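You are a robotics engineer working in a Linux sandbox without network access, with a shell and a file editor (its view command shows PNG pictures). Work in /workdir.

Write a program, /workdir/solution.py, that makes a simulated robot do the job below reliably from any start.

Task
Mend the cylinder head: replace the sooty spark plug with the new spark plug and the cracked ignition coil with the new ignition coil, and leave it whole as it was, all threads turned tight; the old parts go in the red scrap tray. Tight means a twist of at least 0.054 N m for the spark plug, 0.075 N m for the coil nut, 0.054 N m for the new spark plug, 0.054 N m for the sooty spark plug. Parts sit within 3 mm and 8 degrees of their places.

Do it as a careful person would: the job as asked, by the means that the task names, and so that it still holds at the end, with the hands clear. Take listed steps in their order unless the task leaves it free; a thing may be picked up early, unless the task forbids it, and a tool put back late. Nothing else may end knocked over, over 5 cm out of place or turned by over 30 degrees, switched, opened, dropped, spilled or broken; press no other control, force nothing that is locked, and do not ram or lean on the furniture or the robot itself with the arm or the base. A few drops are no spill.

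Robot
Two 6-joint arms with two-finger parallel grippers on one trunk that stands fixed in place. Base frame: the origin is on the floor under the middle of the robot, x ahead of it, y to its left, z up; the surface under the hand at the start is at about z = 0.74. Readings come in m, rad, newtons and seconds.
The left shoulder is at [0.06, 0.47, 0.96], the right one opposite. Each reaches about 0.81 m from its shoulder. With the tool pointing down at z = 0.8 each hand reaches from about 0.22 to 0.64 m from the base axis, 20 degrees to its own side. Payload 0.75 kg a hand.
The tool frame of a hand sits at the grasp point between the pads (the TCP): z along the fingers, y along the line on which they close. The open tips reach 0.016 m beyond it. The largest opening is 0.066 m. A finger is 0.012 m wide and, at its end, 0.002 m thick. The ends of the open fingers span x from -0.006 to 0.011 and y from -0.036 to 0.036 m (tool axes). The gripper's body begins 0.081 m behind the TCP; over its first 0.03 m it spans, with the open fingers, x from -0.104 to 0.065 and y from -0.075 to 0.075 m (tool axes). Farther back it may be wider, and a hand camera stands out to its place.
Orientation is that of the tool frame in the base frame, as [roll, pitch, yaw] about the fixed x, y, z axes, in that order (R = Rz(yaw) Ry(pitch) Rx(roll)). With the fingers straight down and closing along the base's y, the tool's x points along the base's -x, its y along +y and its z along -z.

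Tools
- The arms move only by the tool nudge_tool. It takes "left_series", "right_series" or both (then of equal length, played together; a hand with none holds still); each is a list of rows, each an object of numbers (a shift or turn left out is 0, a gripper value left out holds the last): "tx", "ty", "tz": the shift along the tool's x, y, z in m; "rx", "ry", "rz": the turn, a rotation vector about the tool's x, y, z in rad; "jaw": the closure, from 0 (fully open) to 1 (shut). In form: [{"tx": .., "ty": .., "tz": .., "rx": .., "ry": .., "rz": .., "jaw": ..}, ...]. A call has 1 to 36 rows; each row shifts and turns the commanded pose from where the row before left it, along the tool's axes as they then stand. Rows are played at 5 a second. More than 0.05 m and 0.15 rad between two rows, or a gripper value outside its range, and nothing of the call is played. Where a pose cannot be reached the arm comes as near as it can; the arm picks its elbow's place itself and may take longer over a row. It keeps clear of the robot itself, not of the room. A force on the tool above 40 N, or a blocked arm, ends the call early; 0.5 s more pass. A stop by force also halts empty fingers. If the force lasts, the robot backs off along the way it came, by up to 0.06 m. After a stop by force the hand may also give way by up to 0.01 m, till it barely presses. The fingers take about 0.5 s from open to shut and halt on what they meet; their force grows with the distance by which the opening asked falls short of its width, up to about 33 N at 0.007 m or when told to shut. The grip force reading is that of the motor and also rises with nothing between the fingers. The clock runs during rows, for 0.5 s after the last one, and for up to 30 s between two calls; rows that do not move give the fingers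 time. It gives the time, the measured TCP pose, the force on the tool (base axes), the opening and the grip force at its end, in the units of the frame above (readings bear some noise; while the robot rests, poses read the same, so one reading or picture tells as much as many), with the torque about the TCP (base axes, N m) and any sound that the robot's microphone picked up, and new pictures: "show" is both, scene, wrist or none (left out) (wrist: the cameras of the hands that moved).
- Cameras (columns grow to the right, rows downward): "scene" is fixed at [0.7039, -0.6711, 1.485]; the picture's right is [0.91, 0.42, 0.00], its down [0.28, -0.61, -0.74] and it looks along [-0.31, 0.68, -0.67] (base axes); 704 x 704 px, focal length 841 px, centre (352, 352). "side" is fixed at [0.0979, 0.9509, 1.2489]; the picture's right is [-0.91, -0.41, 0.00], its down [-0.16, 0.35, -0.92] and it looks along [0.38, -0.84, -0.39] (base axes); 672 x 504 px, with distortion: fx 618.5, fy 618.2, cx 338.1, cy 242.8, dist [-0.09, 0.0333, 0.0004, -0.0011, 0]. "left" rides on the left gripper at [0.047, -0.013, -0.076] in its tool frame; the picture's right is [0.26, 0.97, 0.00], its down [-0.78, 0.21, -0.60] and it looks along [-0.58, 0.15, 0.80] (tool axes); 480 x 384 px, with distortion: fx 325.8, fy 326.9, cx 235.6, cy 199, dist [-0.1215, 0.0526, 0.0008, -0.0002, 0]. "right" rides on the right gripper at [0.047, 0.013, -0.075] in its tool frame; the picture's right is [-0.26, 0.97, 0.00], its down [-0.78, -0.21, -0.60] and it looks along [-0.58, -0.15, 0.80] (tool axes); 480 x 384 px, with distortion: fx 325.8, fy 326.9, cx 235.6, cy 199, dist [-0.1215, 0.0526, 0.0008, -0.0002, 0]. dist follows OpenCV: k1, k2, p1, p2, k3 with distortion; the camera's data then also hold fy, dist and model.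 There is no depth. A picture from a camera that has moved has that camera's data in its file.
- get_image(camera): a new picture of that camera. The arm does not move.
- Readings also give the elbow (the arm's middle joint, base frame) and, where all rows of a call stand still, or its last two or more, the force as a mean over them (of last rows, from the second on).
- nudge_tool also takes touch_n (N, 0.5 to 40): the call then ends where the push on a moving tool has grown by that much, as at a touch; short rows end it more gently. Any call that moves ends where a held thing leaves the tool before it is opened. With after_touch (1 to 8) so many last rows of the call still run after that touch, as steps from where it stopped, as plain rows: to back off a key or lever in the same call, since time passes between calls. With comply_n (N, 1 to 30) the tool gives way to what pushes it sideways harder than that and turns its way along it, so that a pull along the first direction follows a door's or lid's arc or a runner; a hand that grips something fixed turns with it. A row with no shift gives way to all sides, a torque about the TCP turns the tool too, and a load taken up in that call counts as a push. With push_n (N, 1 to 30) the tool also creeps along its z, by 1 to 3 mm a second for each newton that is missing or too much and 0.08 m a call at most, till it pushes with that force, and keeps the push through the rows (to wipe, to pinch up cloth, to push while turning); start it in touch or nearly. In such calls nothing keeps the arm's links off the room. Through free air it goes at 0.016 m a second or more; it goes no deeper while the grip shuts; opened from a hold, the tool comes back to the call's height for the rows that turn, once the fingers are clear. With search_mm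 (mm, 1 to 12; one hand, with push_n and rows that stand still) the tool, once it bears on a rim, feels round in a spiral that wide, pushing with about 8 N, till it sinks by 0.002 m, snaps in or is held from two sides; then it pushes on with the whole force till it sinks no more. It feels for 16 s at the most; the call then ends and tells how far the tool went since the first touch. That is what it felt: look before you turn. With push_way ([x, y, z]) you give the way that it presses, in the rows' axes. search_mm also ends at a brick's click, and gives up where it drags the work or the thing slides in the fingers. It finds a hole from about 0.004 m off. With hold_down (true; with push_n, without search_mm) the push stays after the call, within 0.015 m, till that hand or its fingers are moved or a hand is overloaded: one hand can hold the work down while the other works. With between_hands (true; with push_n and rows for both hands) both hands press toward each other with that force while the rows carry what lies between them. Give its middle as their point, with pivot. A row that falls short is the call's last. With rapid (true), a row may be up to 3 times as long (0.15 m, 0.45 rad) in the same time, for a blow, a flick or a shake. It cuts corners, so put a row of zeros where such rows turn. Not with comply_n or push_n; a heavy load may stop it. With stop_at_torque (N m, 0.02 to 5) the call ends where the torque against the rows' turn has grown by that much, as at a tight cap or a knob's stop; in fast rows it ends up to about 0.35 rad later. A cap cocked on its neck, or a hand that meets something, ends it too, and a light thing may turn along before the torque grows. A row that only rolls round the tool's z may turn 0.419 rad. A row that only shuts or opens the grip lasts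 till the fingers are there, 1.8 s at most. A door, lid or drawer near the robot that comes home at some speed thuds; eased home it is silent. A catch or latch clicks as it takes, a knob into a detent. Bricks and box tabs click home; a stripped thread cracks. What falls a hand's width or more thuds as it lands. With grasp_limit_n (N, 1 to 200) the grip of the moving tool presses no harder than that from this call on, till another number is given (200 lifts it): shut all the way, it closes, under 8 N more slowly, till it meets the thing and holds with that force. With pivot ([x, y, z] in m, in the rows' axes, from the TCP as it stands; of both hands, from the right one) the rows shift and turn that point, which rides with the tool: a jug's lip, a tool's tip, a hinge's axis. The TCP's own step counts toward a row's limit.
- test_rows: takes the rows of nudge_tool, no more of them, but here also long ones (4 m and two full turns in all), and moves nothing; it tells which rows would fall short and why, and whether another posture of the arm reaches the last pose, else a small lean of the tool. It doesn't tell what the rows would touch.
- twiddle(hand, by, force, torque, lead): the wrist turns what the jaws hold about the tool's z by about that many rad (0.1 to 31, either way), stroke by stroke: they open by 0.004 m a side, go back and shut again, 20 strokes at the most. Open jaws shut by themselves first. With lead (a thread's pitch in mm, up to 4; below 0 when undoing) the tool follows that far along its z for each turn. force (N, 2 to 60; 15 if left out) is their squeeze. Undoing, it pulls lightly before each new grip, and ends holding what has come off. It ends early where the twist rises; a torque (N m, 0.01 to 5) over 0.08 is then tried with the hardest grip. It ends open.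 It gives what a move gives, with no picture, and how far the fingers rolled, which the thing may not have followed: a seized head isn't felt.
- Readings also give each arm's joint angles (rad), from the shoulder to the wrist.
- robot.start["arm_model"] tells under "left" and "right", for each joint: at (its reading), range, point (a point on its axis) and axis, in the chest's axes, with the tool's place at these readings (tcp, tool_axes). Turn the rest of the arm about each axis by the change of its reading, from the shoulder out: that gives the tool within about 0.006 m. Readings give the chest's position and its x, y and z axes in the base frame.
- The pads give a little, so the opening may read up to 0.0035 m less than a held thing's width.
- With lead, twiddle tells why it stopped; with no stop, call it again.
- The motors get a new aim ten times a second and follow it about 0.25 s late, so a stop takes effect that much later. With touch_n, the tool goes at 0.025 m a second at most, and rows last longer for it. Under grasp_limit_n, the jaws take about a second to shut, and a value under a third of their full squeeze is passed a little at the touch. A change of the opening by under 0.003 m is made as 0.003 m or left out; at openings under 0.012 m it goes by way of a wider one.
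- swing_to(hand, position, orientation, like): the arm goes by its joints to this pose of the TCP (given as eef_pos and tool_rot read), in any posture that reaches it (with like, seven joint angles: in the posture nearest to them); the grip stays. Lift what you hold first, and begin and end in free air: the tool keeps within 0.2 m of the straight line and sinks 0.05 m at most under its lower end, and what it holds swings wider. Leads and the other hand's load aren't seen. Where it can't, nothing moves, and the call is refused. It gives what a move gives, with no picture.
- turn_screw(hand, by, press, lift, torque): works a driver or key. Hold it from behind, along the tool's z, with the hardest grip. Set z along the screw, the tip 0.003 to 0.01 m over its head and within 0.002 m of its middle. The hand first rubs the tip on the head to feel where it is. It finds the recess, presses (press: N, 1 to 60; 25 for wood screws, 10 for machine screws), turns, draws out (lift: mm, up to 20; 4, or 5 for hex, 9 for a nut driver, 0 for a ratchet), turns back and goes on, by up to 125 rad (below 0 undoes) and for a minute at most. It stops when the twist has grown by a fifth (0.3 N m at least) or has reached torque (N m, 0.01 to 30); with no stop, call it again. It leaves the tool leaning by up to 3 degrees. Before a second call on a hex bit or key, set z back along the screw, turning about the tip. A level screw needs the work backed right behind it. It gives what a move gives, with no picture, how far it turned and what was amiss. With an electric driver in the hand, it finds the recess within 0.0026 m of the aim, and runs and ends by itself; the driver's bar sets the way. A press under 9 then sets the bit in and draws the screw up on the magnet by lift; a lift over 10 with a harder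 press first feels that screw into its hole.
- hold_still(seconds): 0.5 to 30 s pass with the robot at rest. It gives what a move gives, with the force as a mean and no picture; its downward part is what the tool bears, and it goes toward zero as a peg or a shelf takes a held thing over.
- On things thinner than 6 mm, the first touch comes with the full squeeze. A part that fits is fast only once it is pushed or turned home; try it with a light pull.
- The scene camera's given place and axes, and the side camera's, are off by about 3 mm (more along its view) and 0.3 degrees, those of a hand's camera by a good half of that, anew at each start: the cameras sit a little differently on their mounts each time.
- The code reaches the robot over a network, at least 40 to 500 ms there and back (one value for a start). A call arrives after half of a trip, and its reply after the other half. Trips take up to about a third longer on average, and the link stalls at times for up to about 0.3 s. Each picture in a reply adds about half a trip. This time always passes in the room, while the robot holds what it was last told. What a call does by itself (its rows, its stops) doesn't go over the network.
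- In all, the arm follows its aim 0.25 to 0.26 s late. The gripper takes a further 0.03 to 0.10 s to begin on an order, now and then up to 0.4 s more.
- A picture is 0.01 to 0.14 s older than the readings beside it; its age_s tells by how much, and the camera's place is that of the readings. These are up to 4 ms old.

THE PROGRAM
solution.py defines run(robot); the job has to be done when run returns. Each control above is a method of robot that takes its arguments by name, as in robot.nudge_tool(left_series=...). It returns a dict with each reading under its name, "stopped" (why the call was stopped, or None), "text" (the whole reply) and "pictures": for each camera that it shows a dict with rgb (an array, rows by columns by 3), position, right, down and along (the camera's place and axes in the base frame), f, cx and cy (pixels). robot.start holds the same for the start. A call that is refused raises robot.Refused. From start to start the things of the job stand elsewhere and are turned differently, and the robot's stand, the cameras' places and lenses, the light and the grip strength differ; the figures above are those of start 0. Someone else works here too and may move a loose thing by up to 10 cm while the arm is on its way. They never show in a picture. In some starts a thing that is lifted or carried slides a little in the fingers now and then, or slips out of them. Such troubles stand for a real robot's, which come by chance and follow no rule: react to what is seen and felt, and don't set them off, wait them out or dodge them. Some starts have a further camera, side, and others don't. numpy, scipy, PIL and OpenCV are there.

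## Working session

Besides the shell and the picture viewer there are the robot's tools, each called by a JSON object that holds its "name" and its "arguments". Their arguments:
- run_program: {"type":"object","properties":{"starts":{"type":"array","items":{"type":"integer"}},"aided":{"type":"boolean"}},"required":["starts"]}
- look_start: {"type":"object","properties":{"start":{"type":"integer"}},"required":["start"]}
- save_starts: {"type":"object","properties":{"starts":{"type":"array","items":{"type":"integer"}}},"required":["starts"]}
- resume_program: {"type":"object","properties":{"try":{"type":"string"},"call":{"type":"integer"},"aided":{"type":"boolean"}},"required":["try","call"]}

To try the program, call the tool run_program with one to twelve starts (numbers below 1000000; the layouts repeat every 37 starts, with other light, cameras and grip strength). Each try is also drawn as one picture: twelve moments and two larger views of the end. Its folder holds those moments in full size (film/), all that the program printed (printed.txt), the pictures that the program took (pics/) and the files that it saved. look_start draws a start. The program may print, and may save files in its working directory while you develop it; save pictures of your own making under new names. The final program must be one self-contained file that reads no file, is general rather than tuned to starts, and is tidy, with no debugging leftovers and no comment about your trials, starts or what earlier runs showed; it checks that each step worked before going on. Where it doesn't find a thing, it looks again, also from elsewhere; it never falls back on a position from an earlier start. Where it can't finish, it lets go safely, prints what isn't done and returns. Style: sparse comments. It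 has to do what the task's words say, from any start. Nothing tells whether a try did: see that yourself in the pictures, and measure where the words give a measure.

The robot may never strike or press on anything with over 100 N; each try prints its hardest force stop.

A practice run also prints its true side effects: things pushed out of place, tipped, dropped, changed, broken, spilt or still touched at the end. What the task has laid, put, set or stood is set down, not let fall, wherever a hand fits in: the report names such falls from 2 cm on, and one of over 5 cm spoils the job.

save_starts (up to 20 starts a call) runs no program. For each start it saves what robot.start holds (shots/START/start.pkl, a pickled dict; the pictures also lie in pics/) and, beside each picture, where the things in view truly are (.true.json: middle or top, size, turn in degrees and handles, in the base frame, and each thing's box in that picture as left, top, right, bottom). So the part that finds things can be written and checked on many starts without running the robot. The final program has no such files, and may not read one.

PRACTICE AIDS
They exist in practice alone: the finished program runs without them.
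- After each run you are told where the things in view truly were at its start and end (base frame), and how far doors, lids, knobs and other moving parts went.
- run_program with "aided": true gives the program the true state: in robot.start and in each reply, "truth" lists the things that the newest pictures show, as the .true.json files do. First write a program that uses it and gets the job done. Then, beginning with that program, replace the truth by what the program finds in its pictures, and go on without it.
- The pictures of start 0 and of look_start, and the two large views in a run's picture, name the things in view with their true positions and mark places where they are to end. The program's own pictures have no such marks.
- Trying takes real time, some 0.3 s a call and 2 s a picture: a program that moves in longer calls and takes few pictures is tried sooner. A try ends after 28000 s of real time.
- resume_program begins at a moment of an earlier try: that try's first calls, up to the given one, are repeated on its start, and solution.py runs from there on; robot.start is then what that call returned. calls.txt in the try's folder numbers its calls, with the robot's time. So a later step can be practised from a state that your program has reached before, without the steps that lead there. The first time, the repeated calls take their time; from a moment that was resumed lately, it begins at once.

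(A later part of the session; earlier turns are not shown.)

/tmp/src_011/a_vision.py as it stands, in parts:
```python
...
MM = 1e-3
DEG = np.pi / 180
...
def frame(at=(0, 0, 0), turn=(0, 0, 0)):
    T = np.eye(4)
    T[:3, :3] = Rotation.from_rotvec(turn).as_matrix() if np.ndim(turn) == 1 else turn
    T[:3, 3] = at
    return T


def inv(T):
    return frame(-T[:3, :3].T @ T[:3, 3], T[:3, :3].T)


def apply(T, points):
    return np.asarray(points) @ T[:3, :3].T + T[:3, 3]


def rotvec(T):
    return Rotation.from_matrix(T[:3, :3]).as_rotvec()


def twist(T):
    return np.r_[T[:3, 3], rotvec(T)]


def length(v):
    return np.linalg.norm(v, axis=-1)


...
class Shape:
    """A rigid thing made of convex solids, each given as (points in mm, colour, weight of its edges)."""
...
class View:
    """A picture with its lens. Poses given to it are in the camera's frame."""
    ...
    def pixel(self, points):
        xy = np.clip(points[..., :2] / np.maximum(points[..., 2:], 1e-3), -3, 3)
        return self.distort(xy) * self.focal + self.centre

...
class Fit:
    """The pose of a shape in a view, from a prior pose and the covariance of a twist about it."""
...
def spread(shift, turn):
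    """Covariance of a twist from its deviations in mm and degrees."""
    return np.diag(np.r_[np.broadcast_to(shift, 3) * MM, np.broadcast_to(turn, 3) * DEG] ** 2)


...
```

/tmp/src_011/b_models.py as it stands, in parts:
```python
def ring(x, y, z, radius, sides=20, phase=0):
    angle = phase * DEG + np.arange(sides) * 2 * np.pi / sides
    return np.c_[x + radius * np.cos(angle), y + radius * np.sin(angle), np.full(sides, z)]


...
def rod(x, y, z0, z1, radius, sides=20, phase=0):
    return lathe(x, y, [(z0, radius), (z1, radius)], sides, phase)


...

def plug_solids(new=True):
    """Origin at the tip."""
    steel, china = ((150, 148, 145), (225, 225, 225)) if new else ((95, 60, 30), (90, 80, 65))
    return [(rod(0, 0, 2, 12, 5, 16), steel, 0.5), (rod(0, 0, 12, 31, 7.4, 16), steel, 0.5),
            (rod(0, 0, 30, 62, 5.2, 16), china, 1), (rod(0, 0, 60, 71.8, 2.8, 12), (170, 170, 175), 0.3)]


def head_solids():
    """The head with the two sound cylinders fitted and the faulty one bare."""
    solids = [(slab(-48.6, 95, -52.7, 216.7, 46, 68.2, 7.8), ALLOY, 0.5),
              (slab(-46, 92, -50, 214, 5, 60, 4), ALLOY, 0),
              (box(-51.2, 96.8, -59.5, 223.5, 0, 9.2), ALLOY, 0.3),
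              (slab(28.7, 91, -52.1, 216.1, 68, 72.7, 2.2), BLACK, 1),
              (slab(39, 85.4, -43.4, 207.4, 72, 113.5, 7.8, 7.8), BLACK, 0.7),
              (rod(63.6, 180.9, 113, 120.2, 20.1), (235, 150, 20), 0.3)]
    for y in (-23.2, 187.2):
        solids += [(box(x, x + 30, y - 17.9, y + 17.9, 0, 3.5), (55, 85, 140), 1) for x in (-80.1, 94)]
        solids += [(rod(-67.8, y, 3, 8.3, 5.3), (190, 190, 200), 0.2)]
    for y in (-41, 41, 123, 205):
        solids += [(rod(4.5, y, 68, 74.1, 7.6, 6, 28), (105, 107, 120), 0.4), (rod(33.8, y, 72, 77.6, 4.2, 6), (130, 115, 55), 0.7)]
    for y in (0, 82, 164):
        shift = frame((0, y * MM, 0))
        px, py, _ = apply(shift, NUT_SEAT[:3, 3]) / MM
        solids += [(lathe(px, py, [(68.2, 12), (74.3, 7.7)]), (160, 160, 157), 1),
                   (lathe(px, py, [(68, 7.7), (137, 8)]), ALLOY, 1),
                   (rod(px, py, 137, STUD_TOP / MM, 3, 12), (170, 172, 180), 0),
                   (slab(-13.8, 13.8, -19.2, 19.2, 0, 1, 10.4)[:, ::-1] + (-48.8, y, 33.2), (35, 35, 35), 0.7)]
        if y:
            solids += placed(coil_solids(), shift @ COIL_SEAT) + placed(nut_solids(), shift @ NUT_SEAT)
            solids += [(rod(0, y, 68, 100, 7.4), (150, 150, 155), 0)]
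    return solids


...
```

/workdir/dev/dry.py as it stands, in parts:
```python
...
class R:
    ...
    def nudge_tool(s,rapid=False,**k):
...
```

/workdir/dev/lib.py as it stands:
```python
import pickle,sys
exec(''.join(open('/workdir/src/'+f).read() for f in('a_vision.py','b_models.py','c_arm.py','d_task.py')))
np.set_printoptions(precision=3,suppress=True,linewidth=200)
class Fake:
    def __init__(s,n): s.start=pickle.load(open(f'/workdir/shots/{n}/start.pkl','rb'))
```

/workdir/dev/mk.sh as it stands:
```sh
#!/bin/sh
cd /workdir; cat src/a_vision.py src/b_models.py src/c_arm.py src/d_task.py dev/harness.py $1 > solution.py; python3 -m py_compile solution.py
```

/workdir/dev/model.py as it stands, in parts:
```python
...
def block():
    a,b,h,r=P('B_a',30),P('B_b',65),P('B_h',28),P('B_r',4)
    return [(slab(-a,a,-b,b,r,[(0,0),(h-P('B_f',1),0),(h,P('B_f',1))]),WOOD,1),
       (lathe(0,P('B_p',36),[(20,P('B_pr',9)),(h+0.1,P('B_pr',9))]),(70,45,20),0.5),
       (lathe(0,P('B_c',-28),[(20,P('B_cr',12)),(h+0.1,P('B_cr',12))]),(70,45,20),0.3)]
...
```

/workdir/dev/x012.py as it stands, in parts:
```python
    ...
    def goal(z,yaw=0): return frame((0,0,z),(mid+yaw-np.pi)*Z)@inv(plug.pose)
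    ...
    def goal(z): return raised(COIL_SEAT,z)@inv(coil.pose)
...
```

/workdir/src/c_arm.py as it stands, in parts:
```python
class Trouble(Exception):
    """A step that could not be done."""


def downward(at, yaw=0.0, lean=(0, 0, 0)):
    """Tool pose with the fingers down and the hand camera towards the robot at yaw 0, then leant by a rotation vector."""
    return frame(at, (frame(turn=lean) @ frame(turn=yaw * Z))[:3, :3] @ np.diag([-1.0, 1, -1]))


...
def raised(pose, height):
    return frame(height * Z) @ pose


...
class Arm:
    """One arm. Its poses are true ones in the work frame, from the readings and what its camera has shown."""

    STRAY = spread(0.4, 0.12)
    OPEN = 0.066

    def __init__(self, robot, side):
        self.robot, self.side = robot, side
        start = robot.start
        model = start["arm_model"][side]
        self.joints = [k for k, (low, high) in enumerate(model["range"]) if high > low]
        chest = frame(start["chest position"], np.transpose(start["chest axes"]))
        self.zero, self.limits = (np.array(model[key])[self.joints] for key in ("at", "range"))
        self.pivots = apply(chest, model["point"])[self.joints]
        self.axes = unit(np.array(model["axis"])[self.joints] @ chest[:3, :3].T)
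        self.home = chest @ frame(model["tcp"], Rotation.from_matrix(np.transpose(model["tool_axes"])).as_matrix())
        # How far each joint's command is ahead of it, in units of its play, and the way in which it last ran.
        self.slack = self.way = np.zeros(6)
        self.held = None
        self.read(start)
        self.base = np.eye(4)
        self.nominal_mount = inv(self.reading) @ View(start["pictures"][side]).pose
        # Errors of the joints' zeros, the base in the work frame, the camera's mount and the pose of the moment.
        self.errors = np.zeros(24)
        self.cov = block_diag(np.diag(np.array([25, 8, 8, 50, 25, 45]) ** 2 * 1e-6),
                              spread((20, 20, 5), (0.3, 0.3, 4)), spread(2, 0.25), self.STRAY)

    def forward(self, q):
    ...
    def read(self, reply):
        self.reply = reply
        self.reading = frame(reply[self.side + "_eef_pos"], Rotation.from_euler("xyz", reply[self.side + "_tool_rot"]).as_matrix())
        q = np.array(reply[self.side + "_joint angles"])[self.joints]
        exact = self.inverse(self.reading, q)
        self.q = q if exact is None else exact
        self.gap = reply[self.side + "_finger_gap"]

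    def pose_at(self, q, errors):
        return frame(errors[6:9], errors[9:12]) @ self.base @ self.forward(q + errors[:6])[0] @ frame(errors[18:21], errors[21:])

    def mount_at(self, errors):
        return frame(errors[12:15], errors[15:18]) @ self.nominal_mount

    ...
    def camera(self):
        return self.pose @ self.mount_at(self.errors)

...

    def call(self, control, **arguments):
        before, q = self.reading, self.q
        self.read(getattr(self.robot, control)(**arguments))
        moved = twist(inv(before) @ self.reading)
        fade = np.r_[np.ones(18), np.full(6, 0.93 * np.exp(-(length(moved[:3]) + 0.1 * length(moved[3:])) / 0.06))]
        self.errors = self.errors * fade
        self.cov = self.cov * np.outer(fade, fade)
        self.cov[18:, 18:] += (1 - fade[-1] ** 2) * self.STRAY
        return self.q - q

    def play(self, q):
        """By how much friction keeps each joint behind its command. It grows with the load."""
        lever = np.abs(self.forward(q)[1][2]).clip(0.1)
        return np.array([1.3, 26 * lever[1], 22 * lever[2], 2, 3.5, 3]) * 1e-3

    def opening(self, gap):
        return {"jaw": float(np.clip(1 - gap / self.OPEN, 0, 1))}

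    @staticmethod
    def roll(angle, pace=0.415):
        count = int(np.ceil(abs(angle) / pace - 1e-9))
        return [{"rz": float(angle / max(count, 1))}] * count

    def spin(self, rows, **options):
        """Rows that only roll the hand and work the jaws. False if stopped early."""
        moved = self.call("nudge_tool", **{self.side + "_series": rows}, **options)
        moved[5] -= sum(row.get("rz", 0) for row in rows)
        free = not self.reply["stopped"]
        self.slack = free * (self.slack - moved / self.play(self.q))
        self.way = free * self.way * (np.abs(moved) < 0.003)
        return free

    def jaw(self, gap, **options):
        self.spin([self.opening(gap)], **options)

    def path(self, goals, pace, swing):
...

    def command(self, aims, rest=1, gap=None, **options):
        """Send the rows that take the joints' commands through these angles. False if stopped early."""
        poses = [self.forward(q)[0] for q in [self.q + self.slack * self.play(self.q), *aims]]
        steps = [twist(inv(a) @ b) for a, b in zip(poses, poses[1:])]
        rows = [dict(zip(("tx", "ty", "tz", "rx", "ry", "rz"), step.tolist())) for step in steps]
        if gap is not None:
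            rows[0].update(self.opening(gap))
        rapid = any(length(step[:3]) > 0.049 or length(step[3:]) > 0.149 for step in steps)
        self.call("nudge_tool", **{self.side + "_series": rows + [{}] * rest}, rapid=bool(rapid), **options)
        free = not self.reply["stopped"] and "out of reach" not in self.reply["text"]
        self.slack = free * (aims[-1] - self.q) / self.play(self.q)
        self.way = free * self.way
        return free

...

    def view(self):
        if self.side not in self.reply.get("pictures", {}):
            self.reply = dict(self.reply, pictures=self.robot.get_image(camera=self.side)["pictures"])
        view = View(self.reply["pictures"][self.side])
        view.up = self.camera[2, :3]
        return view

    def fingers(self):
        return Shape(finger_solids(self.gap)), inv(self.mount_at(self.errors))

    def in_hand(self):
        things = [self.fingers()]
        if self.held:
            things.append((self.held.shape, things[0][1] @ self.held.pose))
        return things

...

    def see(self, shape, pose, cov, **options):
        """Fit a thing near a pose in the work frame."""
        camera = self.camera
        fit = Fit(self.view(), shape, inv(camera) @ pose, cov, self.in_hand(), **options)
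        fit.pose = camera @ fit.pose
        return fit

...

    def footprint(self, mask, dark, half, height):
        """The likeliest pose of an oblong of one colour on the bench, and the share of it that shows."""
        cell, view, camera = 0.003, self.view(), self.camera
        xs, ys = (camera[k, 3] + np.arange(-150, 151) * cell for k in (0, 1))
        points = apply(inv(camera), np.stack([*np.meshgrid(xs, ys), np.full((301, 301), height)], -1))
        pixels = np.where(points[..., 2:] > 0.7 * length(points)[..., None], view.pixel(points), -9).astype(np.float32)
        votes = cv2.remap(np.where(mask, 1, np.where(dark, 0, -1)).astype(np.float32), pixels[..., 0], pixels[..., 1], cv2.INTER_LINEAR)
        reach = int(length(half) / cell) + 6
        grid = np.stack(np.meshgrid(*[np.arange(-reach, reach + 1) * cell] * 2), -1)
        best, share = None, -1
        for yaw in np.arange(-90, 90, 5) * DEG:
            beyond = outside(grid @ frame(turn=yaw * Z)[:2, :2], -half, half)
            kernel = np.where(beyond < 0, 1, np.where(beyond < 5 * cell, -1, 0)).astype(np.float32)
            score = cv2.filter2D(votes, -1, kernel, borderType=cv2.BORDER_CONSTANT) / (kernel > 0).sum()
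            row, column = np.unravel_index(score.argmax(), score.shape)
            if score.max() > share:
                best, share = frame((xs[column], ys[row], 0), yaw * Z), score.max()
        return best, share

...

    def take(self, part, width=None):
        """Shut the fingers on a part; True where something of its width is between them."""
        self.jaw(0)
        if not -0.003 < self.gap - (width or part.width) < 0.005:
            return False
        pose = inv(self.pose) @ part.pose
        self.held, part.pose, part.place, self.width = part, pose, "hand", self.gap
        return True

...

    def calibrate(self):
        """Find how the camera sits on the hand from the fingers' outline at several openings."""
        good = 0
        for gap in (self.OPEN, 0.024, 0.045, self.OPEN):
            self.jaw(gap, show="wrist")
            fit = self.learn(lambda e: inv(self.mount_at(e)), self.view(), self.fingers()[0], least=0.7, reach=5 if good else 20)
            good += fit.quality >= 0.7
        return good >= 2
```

```bash
cd /workdir; grep -n "NSP\|in hand\|plug at" runs/012_start8/trace.txt | sed 's/head pan, tilt: \[[^]]*\]//' | cut -c1-170 | head -24; grep -n "^#1[67][0-9] " -A3 runs/012_start8/trace.txt | grep -v "^--" | cut -c1-140 | sed -n 1,40p; cat dev/m.py
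```

```text
1:CH<22,82,74 y-90 t0> NSP<52,-114,41 y-117 t0> NIC<17,-171,38 y-117 t0> CN<-31,-22,146 y-90 t0> SSP<0,0,94 y-90 t0> CIC<-5,-3,131 y-90 t0> SB<35,-146,14 y-117 t0> RST<-4
304:#165 419s R fetch_spare  1r g8.9 F[1 1 4] T0.01 NSP<51,-115,41 y-118 t1> NIC<17,-172,38 y-118 t0> SB<35,-147,14 y-118 t0>
305:#166 422s R fetch_spare  8r g8.6 F[ 1  0 -3] T0.01 NSP<50,-116,65 y-121 t1> NIC<16,-173,38 y-117 t0> SB<34,-148,14 y-117 t0>
308:#167 427s R   21r g8.6 F[1 0 0] T0.04 NSP<5,0,112 y-70 t2>
312:in hand [ 0.2  1.7 63.9] [ 0.1 -0.4]
313:#168 429s R   3r g9.1 F[1 2 7] T-0.01 NSP<0,0,100 y-74 t0>
325:plug at [-0.3  1.4 76.4]
329:#175 440s R   7r g9.1 F[-3 -5  9] T0.01 z140.2 r2.62 NSP<0,0,100 y136 t0>
330:plug at [ 2.3 -0.7 75.7]
337:#180 452s R strokes  28r stop_=0.08 g8.9 F[-1  0  1] T0.02 z137.0 r2.61 NSP<0,0,99 y-164 t0>
342:#183 461s R strokes  28r stop_=0.08 g9.1 F[ 2  3 -3] T0.0 z135.0 r2.61 NSP<0,0,98 y-100 t0>
344:#184 462s R   1r g18.0 F[ 1  1 -2] T0.03 NSP<0,0,98 y-101 t0>
347:#186 470s R strokes  28r stop_=0.08 g4.8 F[2 1 0] T0.03 z142.0 r2.61 NSP<0,0,97 y-41 t0>
352:#189 479s R strokes  28r stop_=0.08 g8.9 F[-1 -3  4] T-0.01 z130.6 r2.61 NSP<0,0,96 y21 t0>
357:#192 488s R strokes  28r stop_=0.08 g9.1 F[ 3  4 -9] T0.0 z135.4 r2.61 NSP<0,0,95 y83 t0>
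359:#193 490s R   1r g18.0 F[ 2  2 -1] T0.03 NSP<0,0,95 y82 t0>
362:#195 498s R strokes  28r stop_=0.08 g0.0 F[1 1 1] T0.0 z134.8 r2.04 stopped in row 28 (right hand): the held thing left the tool; the commanded pose is now th NSP<0,0
396:in hand [ 1.7 -0.1 -6.8] [-1.3  0.4]
455:in hand [ 0.3  0.4 14.3] [ 1.  -0.1]
296:#160 414s R reach_for  4r g34.1 F[0 0 0] T0.04
297-    at [  51.1 -113.8   73.6] miss [-0.7  1.2 -0.6] 0.3
298:#161 415s R reach_for  2r g34.1 F[0 0 1] T-0.01
299-    at [  51.  -113.9   70.3] miss [-0.8  1.1  0. ] 0.3
300:#162 416s R reach_for  2r g34.1 F[0 1 1] T-0.01
301:#163 417s R reach_for  2r g34.1 F[0 0 1] T0.03
302:#164 418s R reach_for  2r g34.1 F[-2  0  1] T0.0
303-    trim miss [ 0.6 -1.6 -0.9] 0.5
304:#165 419s R fetch_spare  1r g8.9 F[1 1 4] T0.01 NSP<51,-115,41 y-118 t1> NIC<17,-172,38 y-118 t0> SB<35,-147,14 y-118 t0>
305:#166 422s R fetch_spare  8r g8.6 F[ 1  0 -3] T0.01 NSP<50,-116,65 y-121 t1> NIC<16,-173,38 y-117 t0> SB<34,-148,14 y-117 t0>
306-    at [  50.9 -116.2  105.3] miss [-1.1  0.  -3.8] 0.7
307-    fit4 n76 q0.19 d [ 1.7  0.3 -0.   0.2 -1.5 -0. ]
308:#167 427s R   21r g8.6 F[1 0 0] T0.04 NSP<5,0,112 y-70 t2>
309-    at [  4.7  -0.6 152.1] miss [ 3.5 -0.1  3.2] 0.9
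310-    fit48 n455 q0.75 d [0.  0.  0.2 0.  0.  0.2]
311-    fit4 n76 q0.21 d [ 0.4 -0.4  0.3  0.  -1.6 -0. ]
313:#168 429s R   3r g9.1 F[1 2 7] T-0.01 NSP<0,0,100 y-74 t0>
314-    at [  0.4   0.4 140.2] miss [-0.7  0.9  0.3] 0.3
315:#169 430s R   4r g9.1 F[2 3 6] T0.01
316-    at [  0.4   0.3 140.2] miss [-0.7  0.8  4.3] 0.4
317-    fit48 n403 q0.76 d [ 0.1 -0.2 -0.1 -0.   0.   0. ]
318:#170 432s R   2r g9.1 F[3 3 2] T-0.02
319:#171 433s R   2r g9.1 F[5 9 3] T-0.01
320:#172 434s R   2r g9.1 F[ 6 11  2] T-0.05
321-    trim miss [-1.   0.7  4.4] 0.5
322-CHECKPOINT plugover 172
323:#173 436s R   12r touch=5 g9.1 F[2 1 3] T0.03 stopped in row 4 (right hand): the force on the tool changed by as much as was asked; the 
324-    at [  0.4   0.4 140.3] miss [-0.8  1.  18.4] 0.6
325-plug at [-0.3  1.4 76.4]
326-    fit48 n406 q0.76 d [ 0.1 -0.1  0.   0.   0.   0.1]
327:#174 438s R   3r g9.1 F[-2 -2 12] T0.01
328-    at [  0.2   0.6 140.1] miss [0.  0.1 1.9] 0.0
329:#175 440s R   7r g9.1 F[-3 -5  9] T0.01 z140.2 r2.62 NSP<0,0,100 y136 t0>
330-plug at [ 2.3 -0.7 75.7]
331:#176 441s R lifts  4r g9.1 F[  3   3 -19] T0.04
332-    at [ -0.6  -1.1 140.3] miss [-0.6 -0.6 -6.3] 0.5
333:#177 442s R lifts  1r g9.1 F[2 3 0] T0.01
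334:#178 444s R   1r g18.0 F[0 0 1] T0.0
335:#179 445s R   2r g18.0 F[-3 -4  0] T-0.03
336-    at [ -1.5  -0.1 138.4] miss [-1.5 -0.1 -1.8] 0.4
import sys,cv2,numpy as np,glob
# m.py ncol width run:call[:x0,y0,x1,y1] ...   (overlay if there is one, else raw picture)
import pickle
nc,w=int(sys.argv[1]),int(sys.argv[2]);ims=[];run=None;LG={}
for a in sys.argv[3:]:
    p=a.split(':')
    if p[0]: run=glob.glob(f'/workdir/runs/{p[0]}')[0]
    raw=p[1].endswith('r');n=int(p[1].rstrip('r'));im=None if raw else cv2.imread(f'{run}/ov/{n:03d}.jpg')
    if im is None:
        if run not in LG: LG[run]={l[0]:l for l in pickle.load(open(run+'/log.pkl','rb'))}
        im=list(LG[run][n][3]['pictures'].values())[-1]['rgb'][...,::-1];im=(255*(cv2.resize(im,None,fx=2,fy=2,interpolation=cv2.INTER_CUBIC)/255.)**.7).astype(np.uint8)
    if len(p)>2: x0,y0,x1,y1=[2*int(v) for v in p[2].split(',')];im=im[y0:y1,x0:x1]
    im=cv2.resize(im,(w,int(w*.8)),interpolation=cv2.INTER_AREA);cv2.putText(im,run[-2:]+':'+str(n),(3,14),0,.5,(0,255,255),1);ims.append(im)
while len(ims)%nc: ims.append(0*ims[0])
cv2.imwrite('/workdir/dev/m.png',np.vstack([np.hstack(ims[i:i+nc]) for i in range(0,len(ims),nc)]))
```

```bash
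cd /workdir; python3 dev/m.py 3 520 012_start1:168r:150,110,330,254 :169r:150,110,330,254 :161r:150,130,330,274 012_start8:166r:150,110,330,254 :167r:150,110,330,254 :158r:150,130,330,274
```

```text
(no output)
```

View /workdir/dev/m.png

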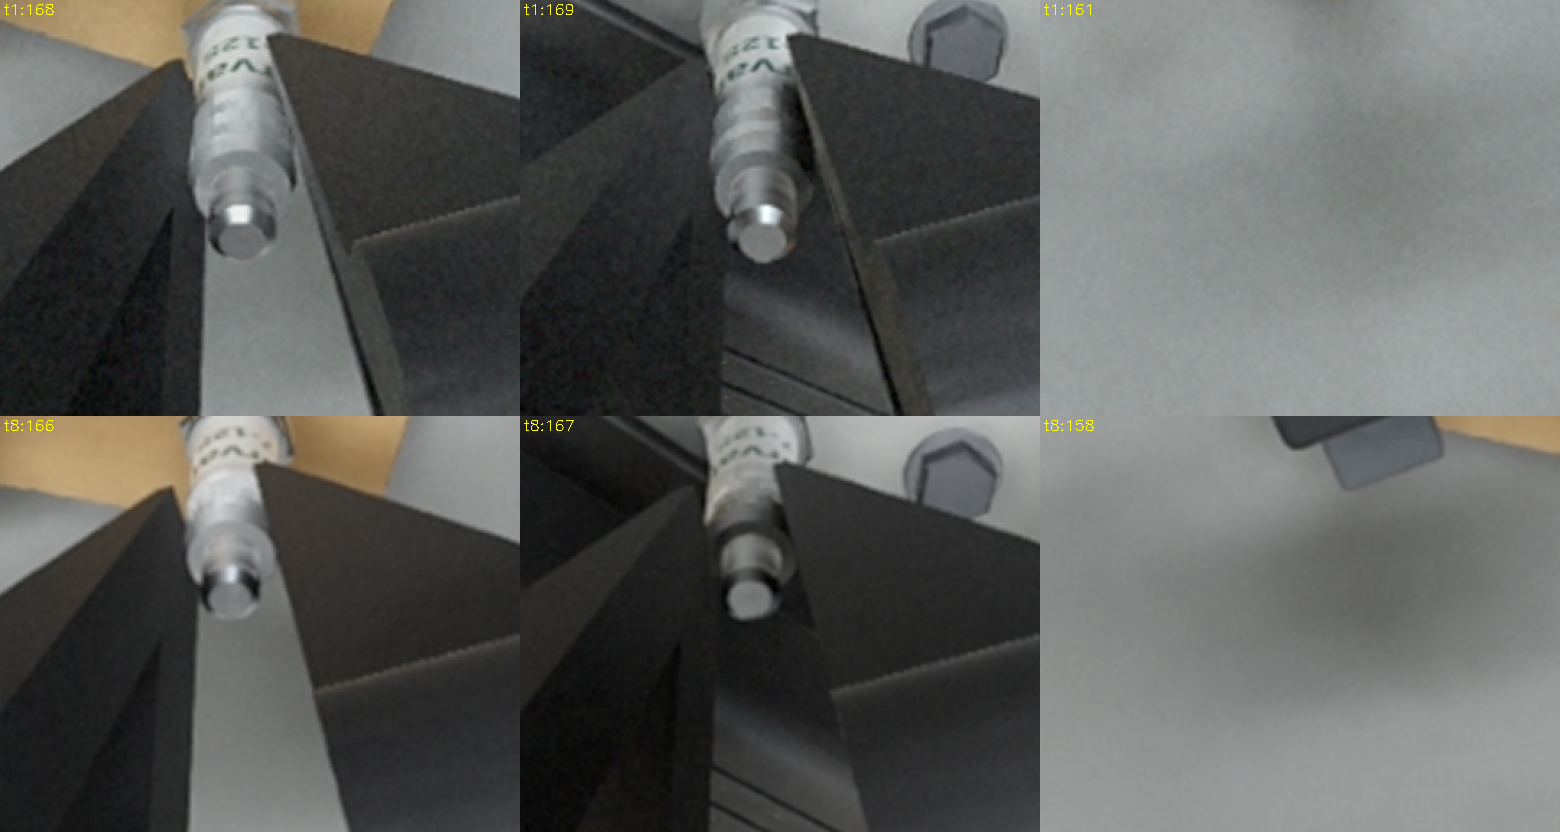

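```bash
cd /workdir; cat > dev/pl.py <<'E'
exec(open('/workdir/dev/lib.py').read())
def load(run,ck):
    class U(pickle.Unpickler):
        def persistent_load(s,i): return None if i=='robot' else globals()[i]
    return U(open(f'/workdir/runs/{run}/ck_{ck}.pkl','rb')).load()[2]
def log(run): return {l[0]:l for l in pickle.load(open(f'/workdir/runs/{run}/log.pkl','rb'))}
if __name__=='__main__':
  ims=[]
  for run,k,dz in (('012_start1',168,0),('012_start1',169,0),('012_start8',167,12)):
    job=load(run,'plugover');a=job.right;r=log(run)[k][3];v=View(r['pictures']['right'])
    P=inv(a.mount_at(a.errors))@frame((0,0,(64.6+dz)*MM))@frame(turn=np.pi*X)
    s=7;x0,y0=170,85
    im=(255*(cv2.resize(v.rgb[y0:y0+130,x0:x0+110,::-1],None,fx=s,fy=s,interpolation=cv2.INTER_CUBIC)/255.)**.8).astype(np.uint8)
    for z,rr,c in((71.8,2.3,(0,0,255)),(62,5.2,(0,255,0)),(48,5.2,(255,0,0)),(34,5.2,(0,255,255)),(31,7.4,(255,0,255))):
        for u in v.pixel(apply(P,ring(0,0,z,rr,24)*MM)): cv2.circle(im,tuple(((u-[x0,y0]+.5)*s).round().astype(int)),2,c,-1)
    ims.append(im)
  cv2.imwrite('dev/m.png',cv2.resize(np.hstack(ims),None,fx=.7,fy=.7,interpolation=cv2.INTER_AREA))
E
python3 dev/pl.py
```

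```text
(no output)
```

View /workdir/dev/m.png

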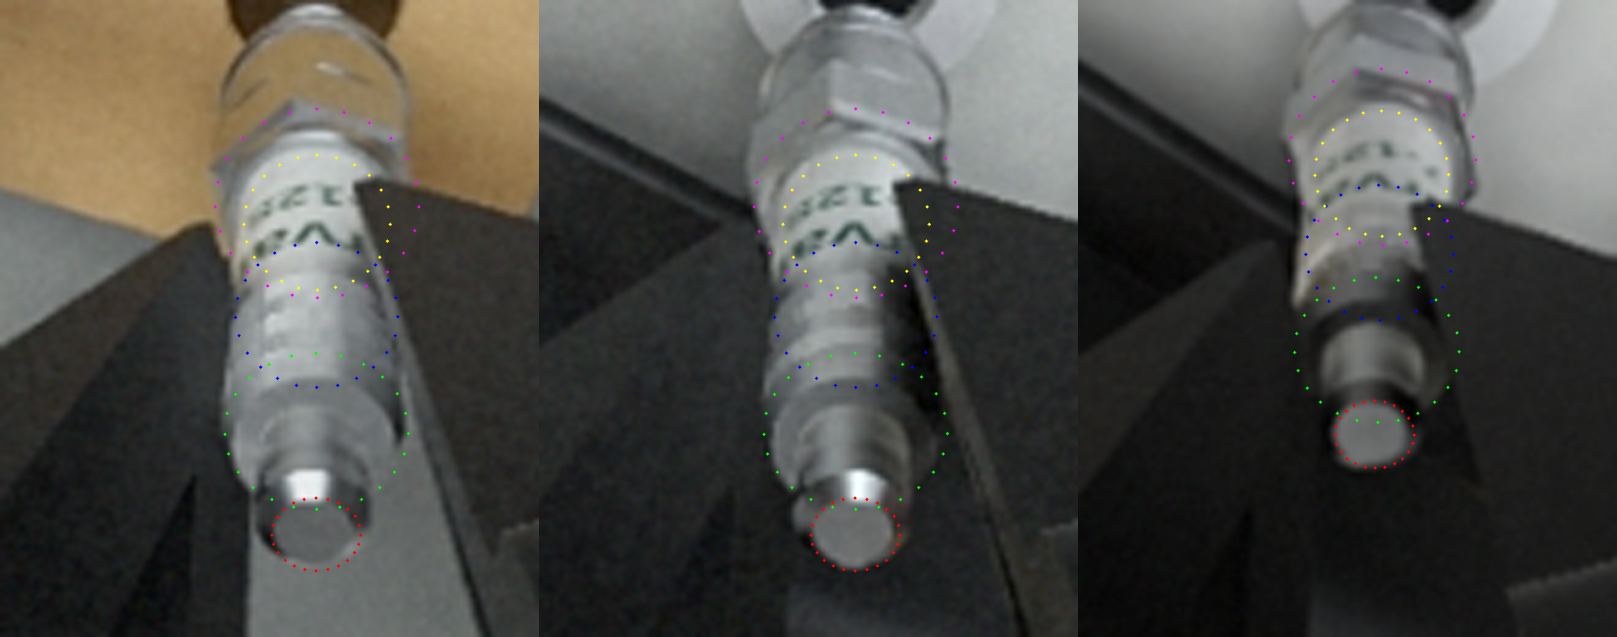

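```bash
cd /workdir; python3 - <<'E'
s=open('src/b_models.py').read()
a=s.index('def plug_solids');b=s.index('def head_solids')
s=s[:a]+'''def plug_solids(new=True):
    """Origin at the tip."""
    steel, china, ribs = ((125, 125, 125), (225, 225, 220), (85, 85, 85)) if new else ((95, 60, 30), (110, 100, 80), (70, 62, 52))
    pieces = [(2, 12, 5, steel, 0.3), (12, 30.5, 7.4, steel, 0.3), (30, 33.3, 6.1, steel, 0),
              (33.2, 34.2, 5.35, china, 2), (34, 49, 5.3, china, 0.3), (48.5, 49.5, 5.35, china, 1),
              (49, 63.5, 4.9, ribs, 0.2), (63, 71.3, 3.1, ribs, 0), (71, 71.8, 2.25, (150, 150, 150), 2)]
    return [(rod(0, 0, z0, z1, radius, 16), colour, weight) for z0, z1, radius, colour, weight in pieces]


'''+s[b:]
open('src/b_models.py','w').write(s)
E
cat > dev/pl2.py <<'E'
__name__='x';exec(open('/workdir/dev/pl.py').read())
np.set_printoptions(precision=1,suppress=True)
sh=Shape(plug_solids())
for run,ks in (('012_start1',(168,169,171,175)),('012_start8',(166,167,169,173))):
    job=load(run,'plugover');a=job.right;L=log(run);hand=inv(a.mount_at(a.errors));a.gap=.0089
    for k in ks:
        v=View(L[k][3]['pictures']['right']);v.up=a.camera[2,:3]
        P=frame((0,0,(64.6)*MM))@frame(turn=np.pi*X)
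        grip=inv(P)@frame(.012*Z);lever=np.block([[grip[:3,:3],np.cross(grip[:3,3],grip[:3,:3].T).T],[np.zeros((3,3)),grip[:3,:3]]])
        cov=lever@spread((1.5,.5,4),(.5,4,.1))@lever.T;out=[]
        for dz in(-4,0,4,8,12,16):
            f=Fit(v,sh,hand@frame(dz*MM*Z)@P,cov,[a.fingers()],reach=8);Q=inv(hand)@f.pose
            out.append(f'q{f.quality:.2f} x{Q[0,3]*1e3:.1f} z{Q[2,3]*1e3:.1f}')
        print(run,k,f.count,' | '.join(out))
E
python3 dev/pl2.py
```

```text
012_start1 168 122 q0.25 x0.3 z58.3 | q0.47 x1.4 z65.5 | q0.35 x2.3 z65.8 | q0.36 x-3.0 z69.2 | q0.34 x5.3 z77.4 | q0.49 x-1.4 z78.4
012_start1 169 119 q0.37 x-1.4 z60.6 | q0.56 x1.0 z67.2 | q0.35 x-0.5 z64.6 | q0.44 x-3.1 z71.7 | q0.36 x2.4 z73.7 | q0.39 x-3.5 z80.2
012_start1 171 122 q0.31 x-0.1 z59.6 | q0.56 x0.5 z67.3 | q0.34 x-0.8 z65.1 | q0.45 x-0.2 z73.2 | q0.26 x0.3 z77.7 | q0.46 x-1.3 z81.1
012_start1 175 115 q0.35 x-0.3 z61.2 | q0.56 x1.2 z67.5 | q0.42 x1.9 z66.1 | q0.40 x-0.4 z73.7 | q0.42 x-1.0 z73.5 | q0.49 x-3.6 z81.7
012_start8 166 135 q0.21 x-2.6 z60.0 | q0.27 x0.1 z64.5 | q0.28 x-1.4 z68.1 | q0.63 x0.8 z76.6 | q0.56 x0.7 z77.4 | q0.34 x3.6 z80.2
012_start8 167 132 q0.38 x-0.7 z57.8 | q0.22 x3.0 z64.7 | q0.23 x-0.4 z72.0 | q0.69 x-0.1 z77.7 | q0.69 x-0.1 z78.1 | q0.31 x1.5 z80.5
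012_start8 169 143 q0.24 x-1.2 z61.1 | q0.24 x3.4 z65.1 | q0.29 x-0.9 z70.8 | q0.68 x1.8 z78.2 | q0.66 x1.8 z78.5 | q0.44 x2.5 z78.2
012_start8 173 145 q0.18 x-1.5 z61.7 | q0.22 x2.3 z64.4 | q0.40 x0.1 z70.7 | q0.61 x1.9 z77.9 | q0.67 x1.9 z78.4 | q0.43 x2.9 z79.0
```

```bash
cd /workdir; cp -r src dev/src012; python3 - <<'E'
s=open('src/c_arm.py').read()
def rep(a,b,new):
    global s
    i=s.index(a);j=s.index(b,i) if b else len(s)
    s=s[:i]+new+s[j:]
s=s.replace('''    """A step that could not be done."""

''','''    """A step that could not be done."""


class Dropped(Trouble):
    """A part that left the fingers."""

''',1)
s=s.replace('''    OPEN = 0.066
''','''    OPEN = 0.066
    STIFFNESS = np.array([60, 165, 125, 20, 55, 10])
    SCATTER = np.array([1, 3, 3, 1.5, 2, 1.5]) * 1e-3
''',1)
rep("        # How far each joint's command","        self.base = np.eye(4)",'''        self.held = self.other = None
        self.read(start)
        # Friction leaves each joint in a band about its command: the band's middle, and its width against the usual one.
        self.aim, self.band = self.q, np.tile([0.0, 1.0], (6, 1))
        self.band_cov = np.array([np.diag([2 * scatter, 0.3]) ** 2 for scatter in self.SCATTER])
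''')
s=s.replace('''        self.gap = reply[self.side + "_finger_gap"]
''','''        self.gap = reply[self.side + "_finger_gap"]
        self.force = np.array(reply.get(self.side + "_mean force", reply[self.side + "_wrist_force"]))
''',1)
rep("    def call(self","    def opening",'''    def send(self, rows, aim, **options):
        """Play rows that take the joints' commands to these angles. False if stopped early."""
        before, reply = self.pose, self.robot.nudge_tool(**{self.side + "_series": rows}, **options)
        self.read(reply)
        self.other.read(reply)
        free = not reply["stopped"] and "out of reach" not in reply["text"]
        self.aim = aim if free else self.q
        moved = twist(inv(before) @ self.pose)
        way = length(moved[:3]) + 0.1 * length(moved[3:5]) + 0.02 * abs(moved[5])
        self.band_cov[:, 0, 0] += self.SCATTER ** 2 * (min(0.05 + way / 0.1, 2) + 2 * (not free))
        fade = np.r_[np.ones(18), np.full(6, 0.97 * np.exp(-way / 0.06))]
        self.errors = self.errors * fade
        self.cov = self.cov * np.outer(fade, fade)
        self.cov[18:, 18:] += (1 - fade[-1] ** 2) * self.STRAY
        if self.held and self.gap < 0.002:
            part, self.held = self.held, None
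            part.pose, part.place = self.pose @ part.pose, "lost"
            raise Dropped("the %s slipped out of the fingers" % part.name)
        return free

    def play(self, q):
        """By how much friction usually keeps each joint behind its command. It grows with the load."""
        lever = np.abs(self.forward(q)[1][2]).clip(0.1)
        return np.array([1.5, 32 * lever[1], 28 * lever[2], 2.5, 4.3, 3]) * 1e-3

    def lead(self, q, way):
        return self.band[:, 0] + way * self.band[:, 1] * self.play(q)

''')
rep("    @staticmethod\n    def roll","    def jaw",'''    @staticmethod
    def roll(angle, pace=0.415):
        marks = np.r_[np.arange(0, abs(angle), pace), abs(angle)]
        return [{"rz": float(step)} for step in np.sign(angle) * np.diff(marks)]

    def spin(self, rows, **options):
        """Rows that only roll the hand and work the jaws. False if stopped early."""
        return self.send(rows, self.aim + sum(row.get("rz", 0) for row in rows) * np.eye(6)[5], **options)

''')
rep("    def command(self","    def view(self",'''    def command(self, aims, gap=None, **options):
        poses = [self.forward(q)[0] for q in [self.aim, *aims]]
        steps = [twist(inv(a) @ b) for a, b in zip(poses, poses[1:])]
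        rows = [{key: float(v) for key, v in zip(("tx", "ty", "tz", "rx", "ry", "rz"), step) if abs(v) > 1e-9} for step in steps]
        if gap is not None:
            rows[0].update(self.opening(gap))
        rapid = any(length(step[:3]) > 0.049 or length(step[3:]) > 0.149 for step in steps)
        return self.send(rows, aims[-1], rapid=bool(rapid), **options)

    def follow(self, path, feel=False, **options):
        """Go through these joint angles, leading each joint by its play. In free air it ends with the commands centred."""
        way, aims = np.zeros(6), []
        for a, b in zip(path, path[1:]):
            way = np.clip(way + (b - a) / 0.001, -1, 1)
            aims.append(b + self.lead(b, way))
        if feel:
            return self.command(aims + [aims[-1]] * 3, **options)
        if not self.command(aims + [aims[-1]] * 2 + [path[-1] + self.lead(path[-1], 0)], **options):
            return False
        for k in np.flatnonzero(np.abs(way) == 1) if length(self.force) < 7 else ():
            slope = np.array([1, way[k] * self.play(self.q)[k]])
            variance = slope @ self.band_cov[k] @ slope + self.SCATTER[k] ** 2
            gain = self.band_cov[k] @ slope / variance
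            self.band[k] += gain * np.clip(path[-1][k] - self.q[k], -3 * variance ** 0.5, 3 * variance ** 0.5)
            self.band_cov[k] -= np.outer(gain, gain) * variance
        return True

    def move(self, *goals, pace=0.03, swing=False, show="none", **options):
        """Go through these poses. False if stopped early."""
        path = self.path(goals, pace, swing)
        if path is None:
            raise Trouble("a pose is out of reach")
        while len(path) > 34:
            if not self.follow(path[:25], **options):
                return False
            path = [self.q] + path[25:]
        return self.follow(path, show=show, **options)

    def miss(self, goal):
        return np.r_[goal[:3, 3] - self.pose[:3, 3], rotvec(goal @ inv(self.pose))]

    def trim(self, goal, across=0.7, along=1.3, ahead=0.0):
        """Bring a point ahead of the TCP within so many mm of its goal, sparing the joints with much play."""
        limits = np.array([across * MM, across * MM, along * MM, 1.4 * DEG, 1.4 * DEG, DEG])
        wanted = goal @ frame(ahead * Z)

        def miss(q):
            pose = self.pose_at(q, self.errors) @ frame(ahead * Z)
            return np.r_[wanted[:3, 3] - pose[:3, 3], rotvec(wanted @ inv(pose))] / limits

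        for _ in range(6):
            now = miss(self.q)
            if np.abs(now).max() < 1:
                return
            slope = np.array([now - miss(self.q + 1e-5 * e) for e in np.eye(6)]).T / 1e-5
            for spared in ([1, 2], [1], [2], []):
                joints = np.delete(np.eye(6), spared, 0)
                step = np.linalg.lstsq(slope @ joints.T, now, rcond=None)[0] @ joints
                if np.abs(now - slope @ step).max() < 0.85:
                    break
            if not self.follow([self.q, self.q + step]) or length(self.force) > 9:
                return

    def lower(self, goal, early=0.0, late=0.012):
        """Feel down for a rest in short steps. Returns how far above the pose the tool bears on it, or None."""
        for height in np.arange(early - 0.004, -late - 0.001, -0.003):
            free = self.move(raised(goal, height), pace=0.004, feel=True)
            above = -self.miss(goal)[2]
            if not free or self.force[2] > 8 or (self.force[2] > 5 and above > height + 0.0015):
                return above
        return None

    def press(self, force):
        """Push straight down with about this force, on what the tool touches."""
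        torque = -force * self.forward(self.q)[1][2]
        aim = self.q + self.lead(self.q, np.clip(torque / 0.5, -1, 1)) + torque / self.STIFFNESS
        return self.command([(self.aim + aim) / 2] + [aim] * 4)

    def ease(self):
        self.command([self.q + self.lead(self.q, 0)])

    def twisting(self):
        """The torque with which the hand turns its load clockwise, once by the wrist's lag and once as it is read."""
        lag = self.aim - self.q - self.lead(self.q, 1)
        return np.array([self.STIFFNESS[5] * lag[5], self.reply[self.side + "_ft_torque"][2]])

''')
rep("    def see(self","    def footprint",'''    def in_view(self, things):
        return [(shape, inv(self.camera) @ pose) for shape, pose in things]

    def see(self, shape, pose, cov, others=(), **options):
        """Fit a thing near a pose in the work frame."""
        camera = self.camera
        fit = Fit(self.view(), shape, inv(camera) @ pose, cov, self.in_hand() + self.in_view(others), **options)
        fit.pose = camera @ fit.pose
        return fit

    def see_held(self, others=()):
        """Fit the held part, which may have slid down and swung between the pads. True where it was found."""
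        part, (fingers, hand) = self.held, self.fingers()
        grip = inv(part.pose) @ frame(0.012 * Z)
        lever = np.block([[grip[:3, :3], np.cross(grip[:3, 3], grip[:3, :3].T).T], [np.zeros((3, 3)), grip[:3, :3]]])
        cov = lever @ spread((1.5, 0.5, 3), (0.5, 3, 0.5)) @ lever.T
        view, down, others = self.view(), -self.pose[2, :3], [(fingers, hand)] + self.in_view(others)
        best, score = None, 0.45
        for slide in (0, -0.004, 0.004, 0.008, 0.012, 0.016):
            fit = Fit(view, part.shape, hand @ frame(slide * down) @ part.pose, cov, others, reach=8)
            if fit.quality - 0.05 * bool(slide) > score:
                best, score = fit, fit.quality - 0.05 * bool(slide)
            if score > 0.75:
                break
        if best:
            part.pose = inv(hand) @ best.pose
        return best is not None

''')
rep("    def take(self","    def calibrate",'''    def grips(self, width):
        return -0.0035 < self.gap - width < 0.004

    def hold(self, part):
        self.held, part.pose, part.place = part, inv(self.pose) @ part.pose, "hand"

    def take(self, part, width=None):
        """Shut the fingers on a part; True where something of its width is between them."""
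        self.jaw(0)
        if self.grips(width or part.width):
            self.hold(part)
        return self.held is part

    def release(self, place, gap):
        part, self.held = self.held, None
        part.pose, part.place = self.pose @ part.pose, place
        self.ease()
        self.jaw(gap)

''')
open('src/c_arm.py','w').write(s)
E
grep -n "rest=\|\.call(" src/c_arm.py
```

```text
(no output)
```

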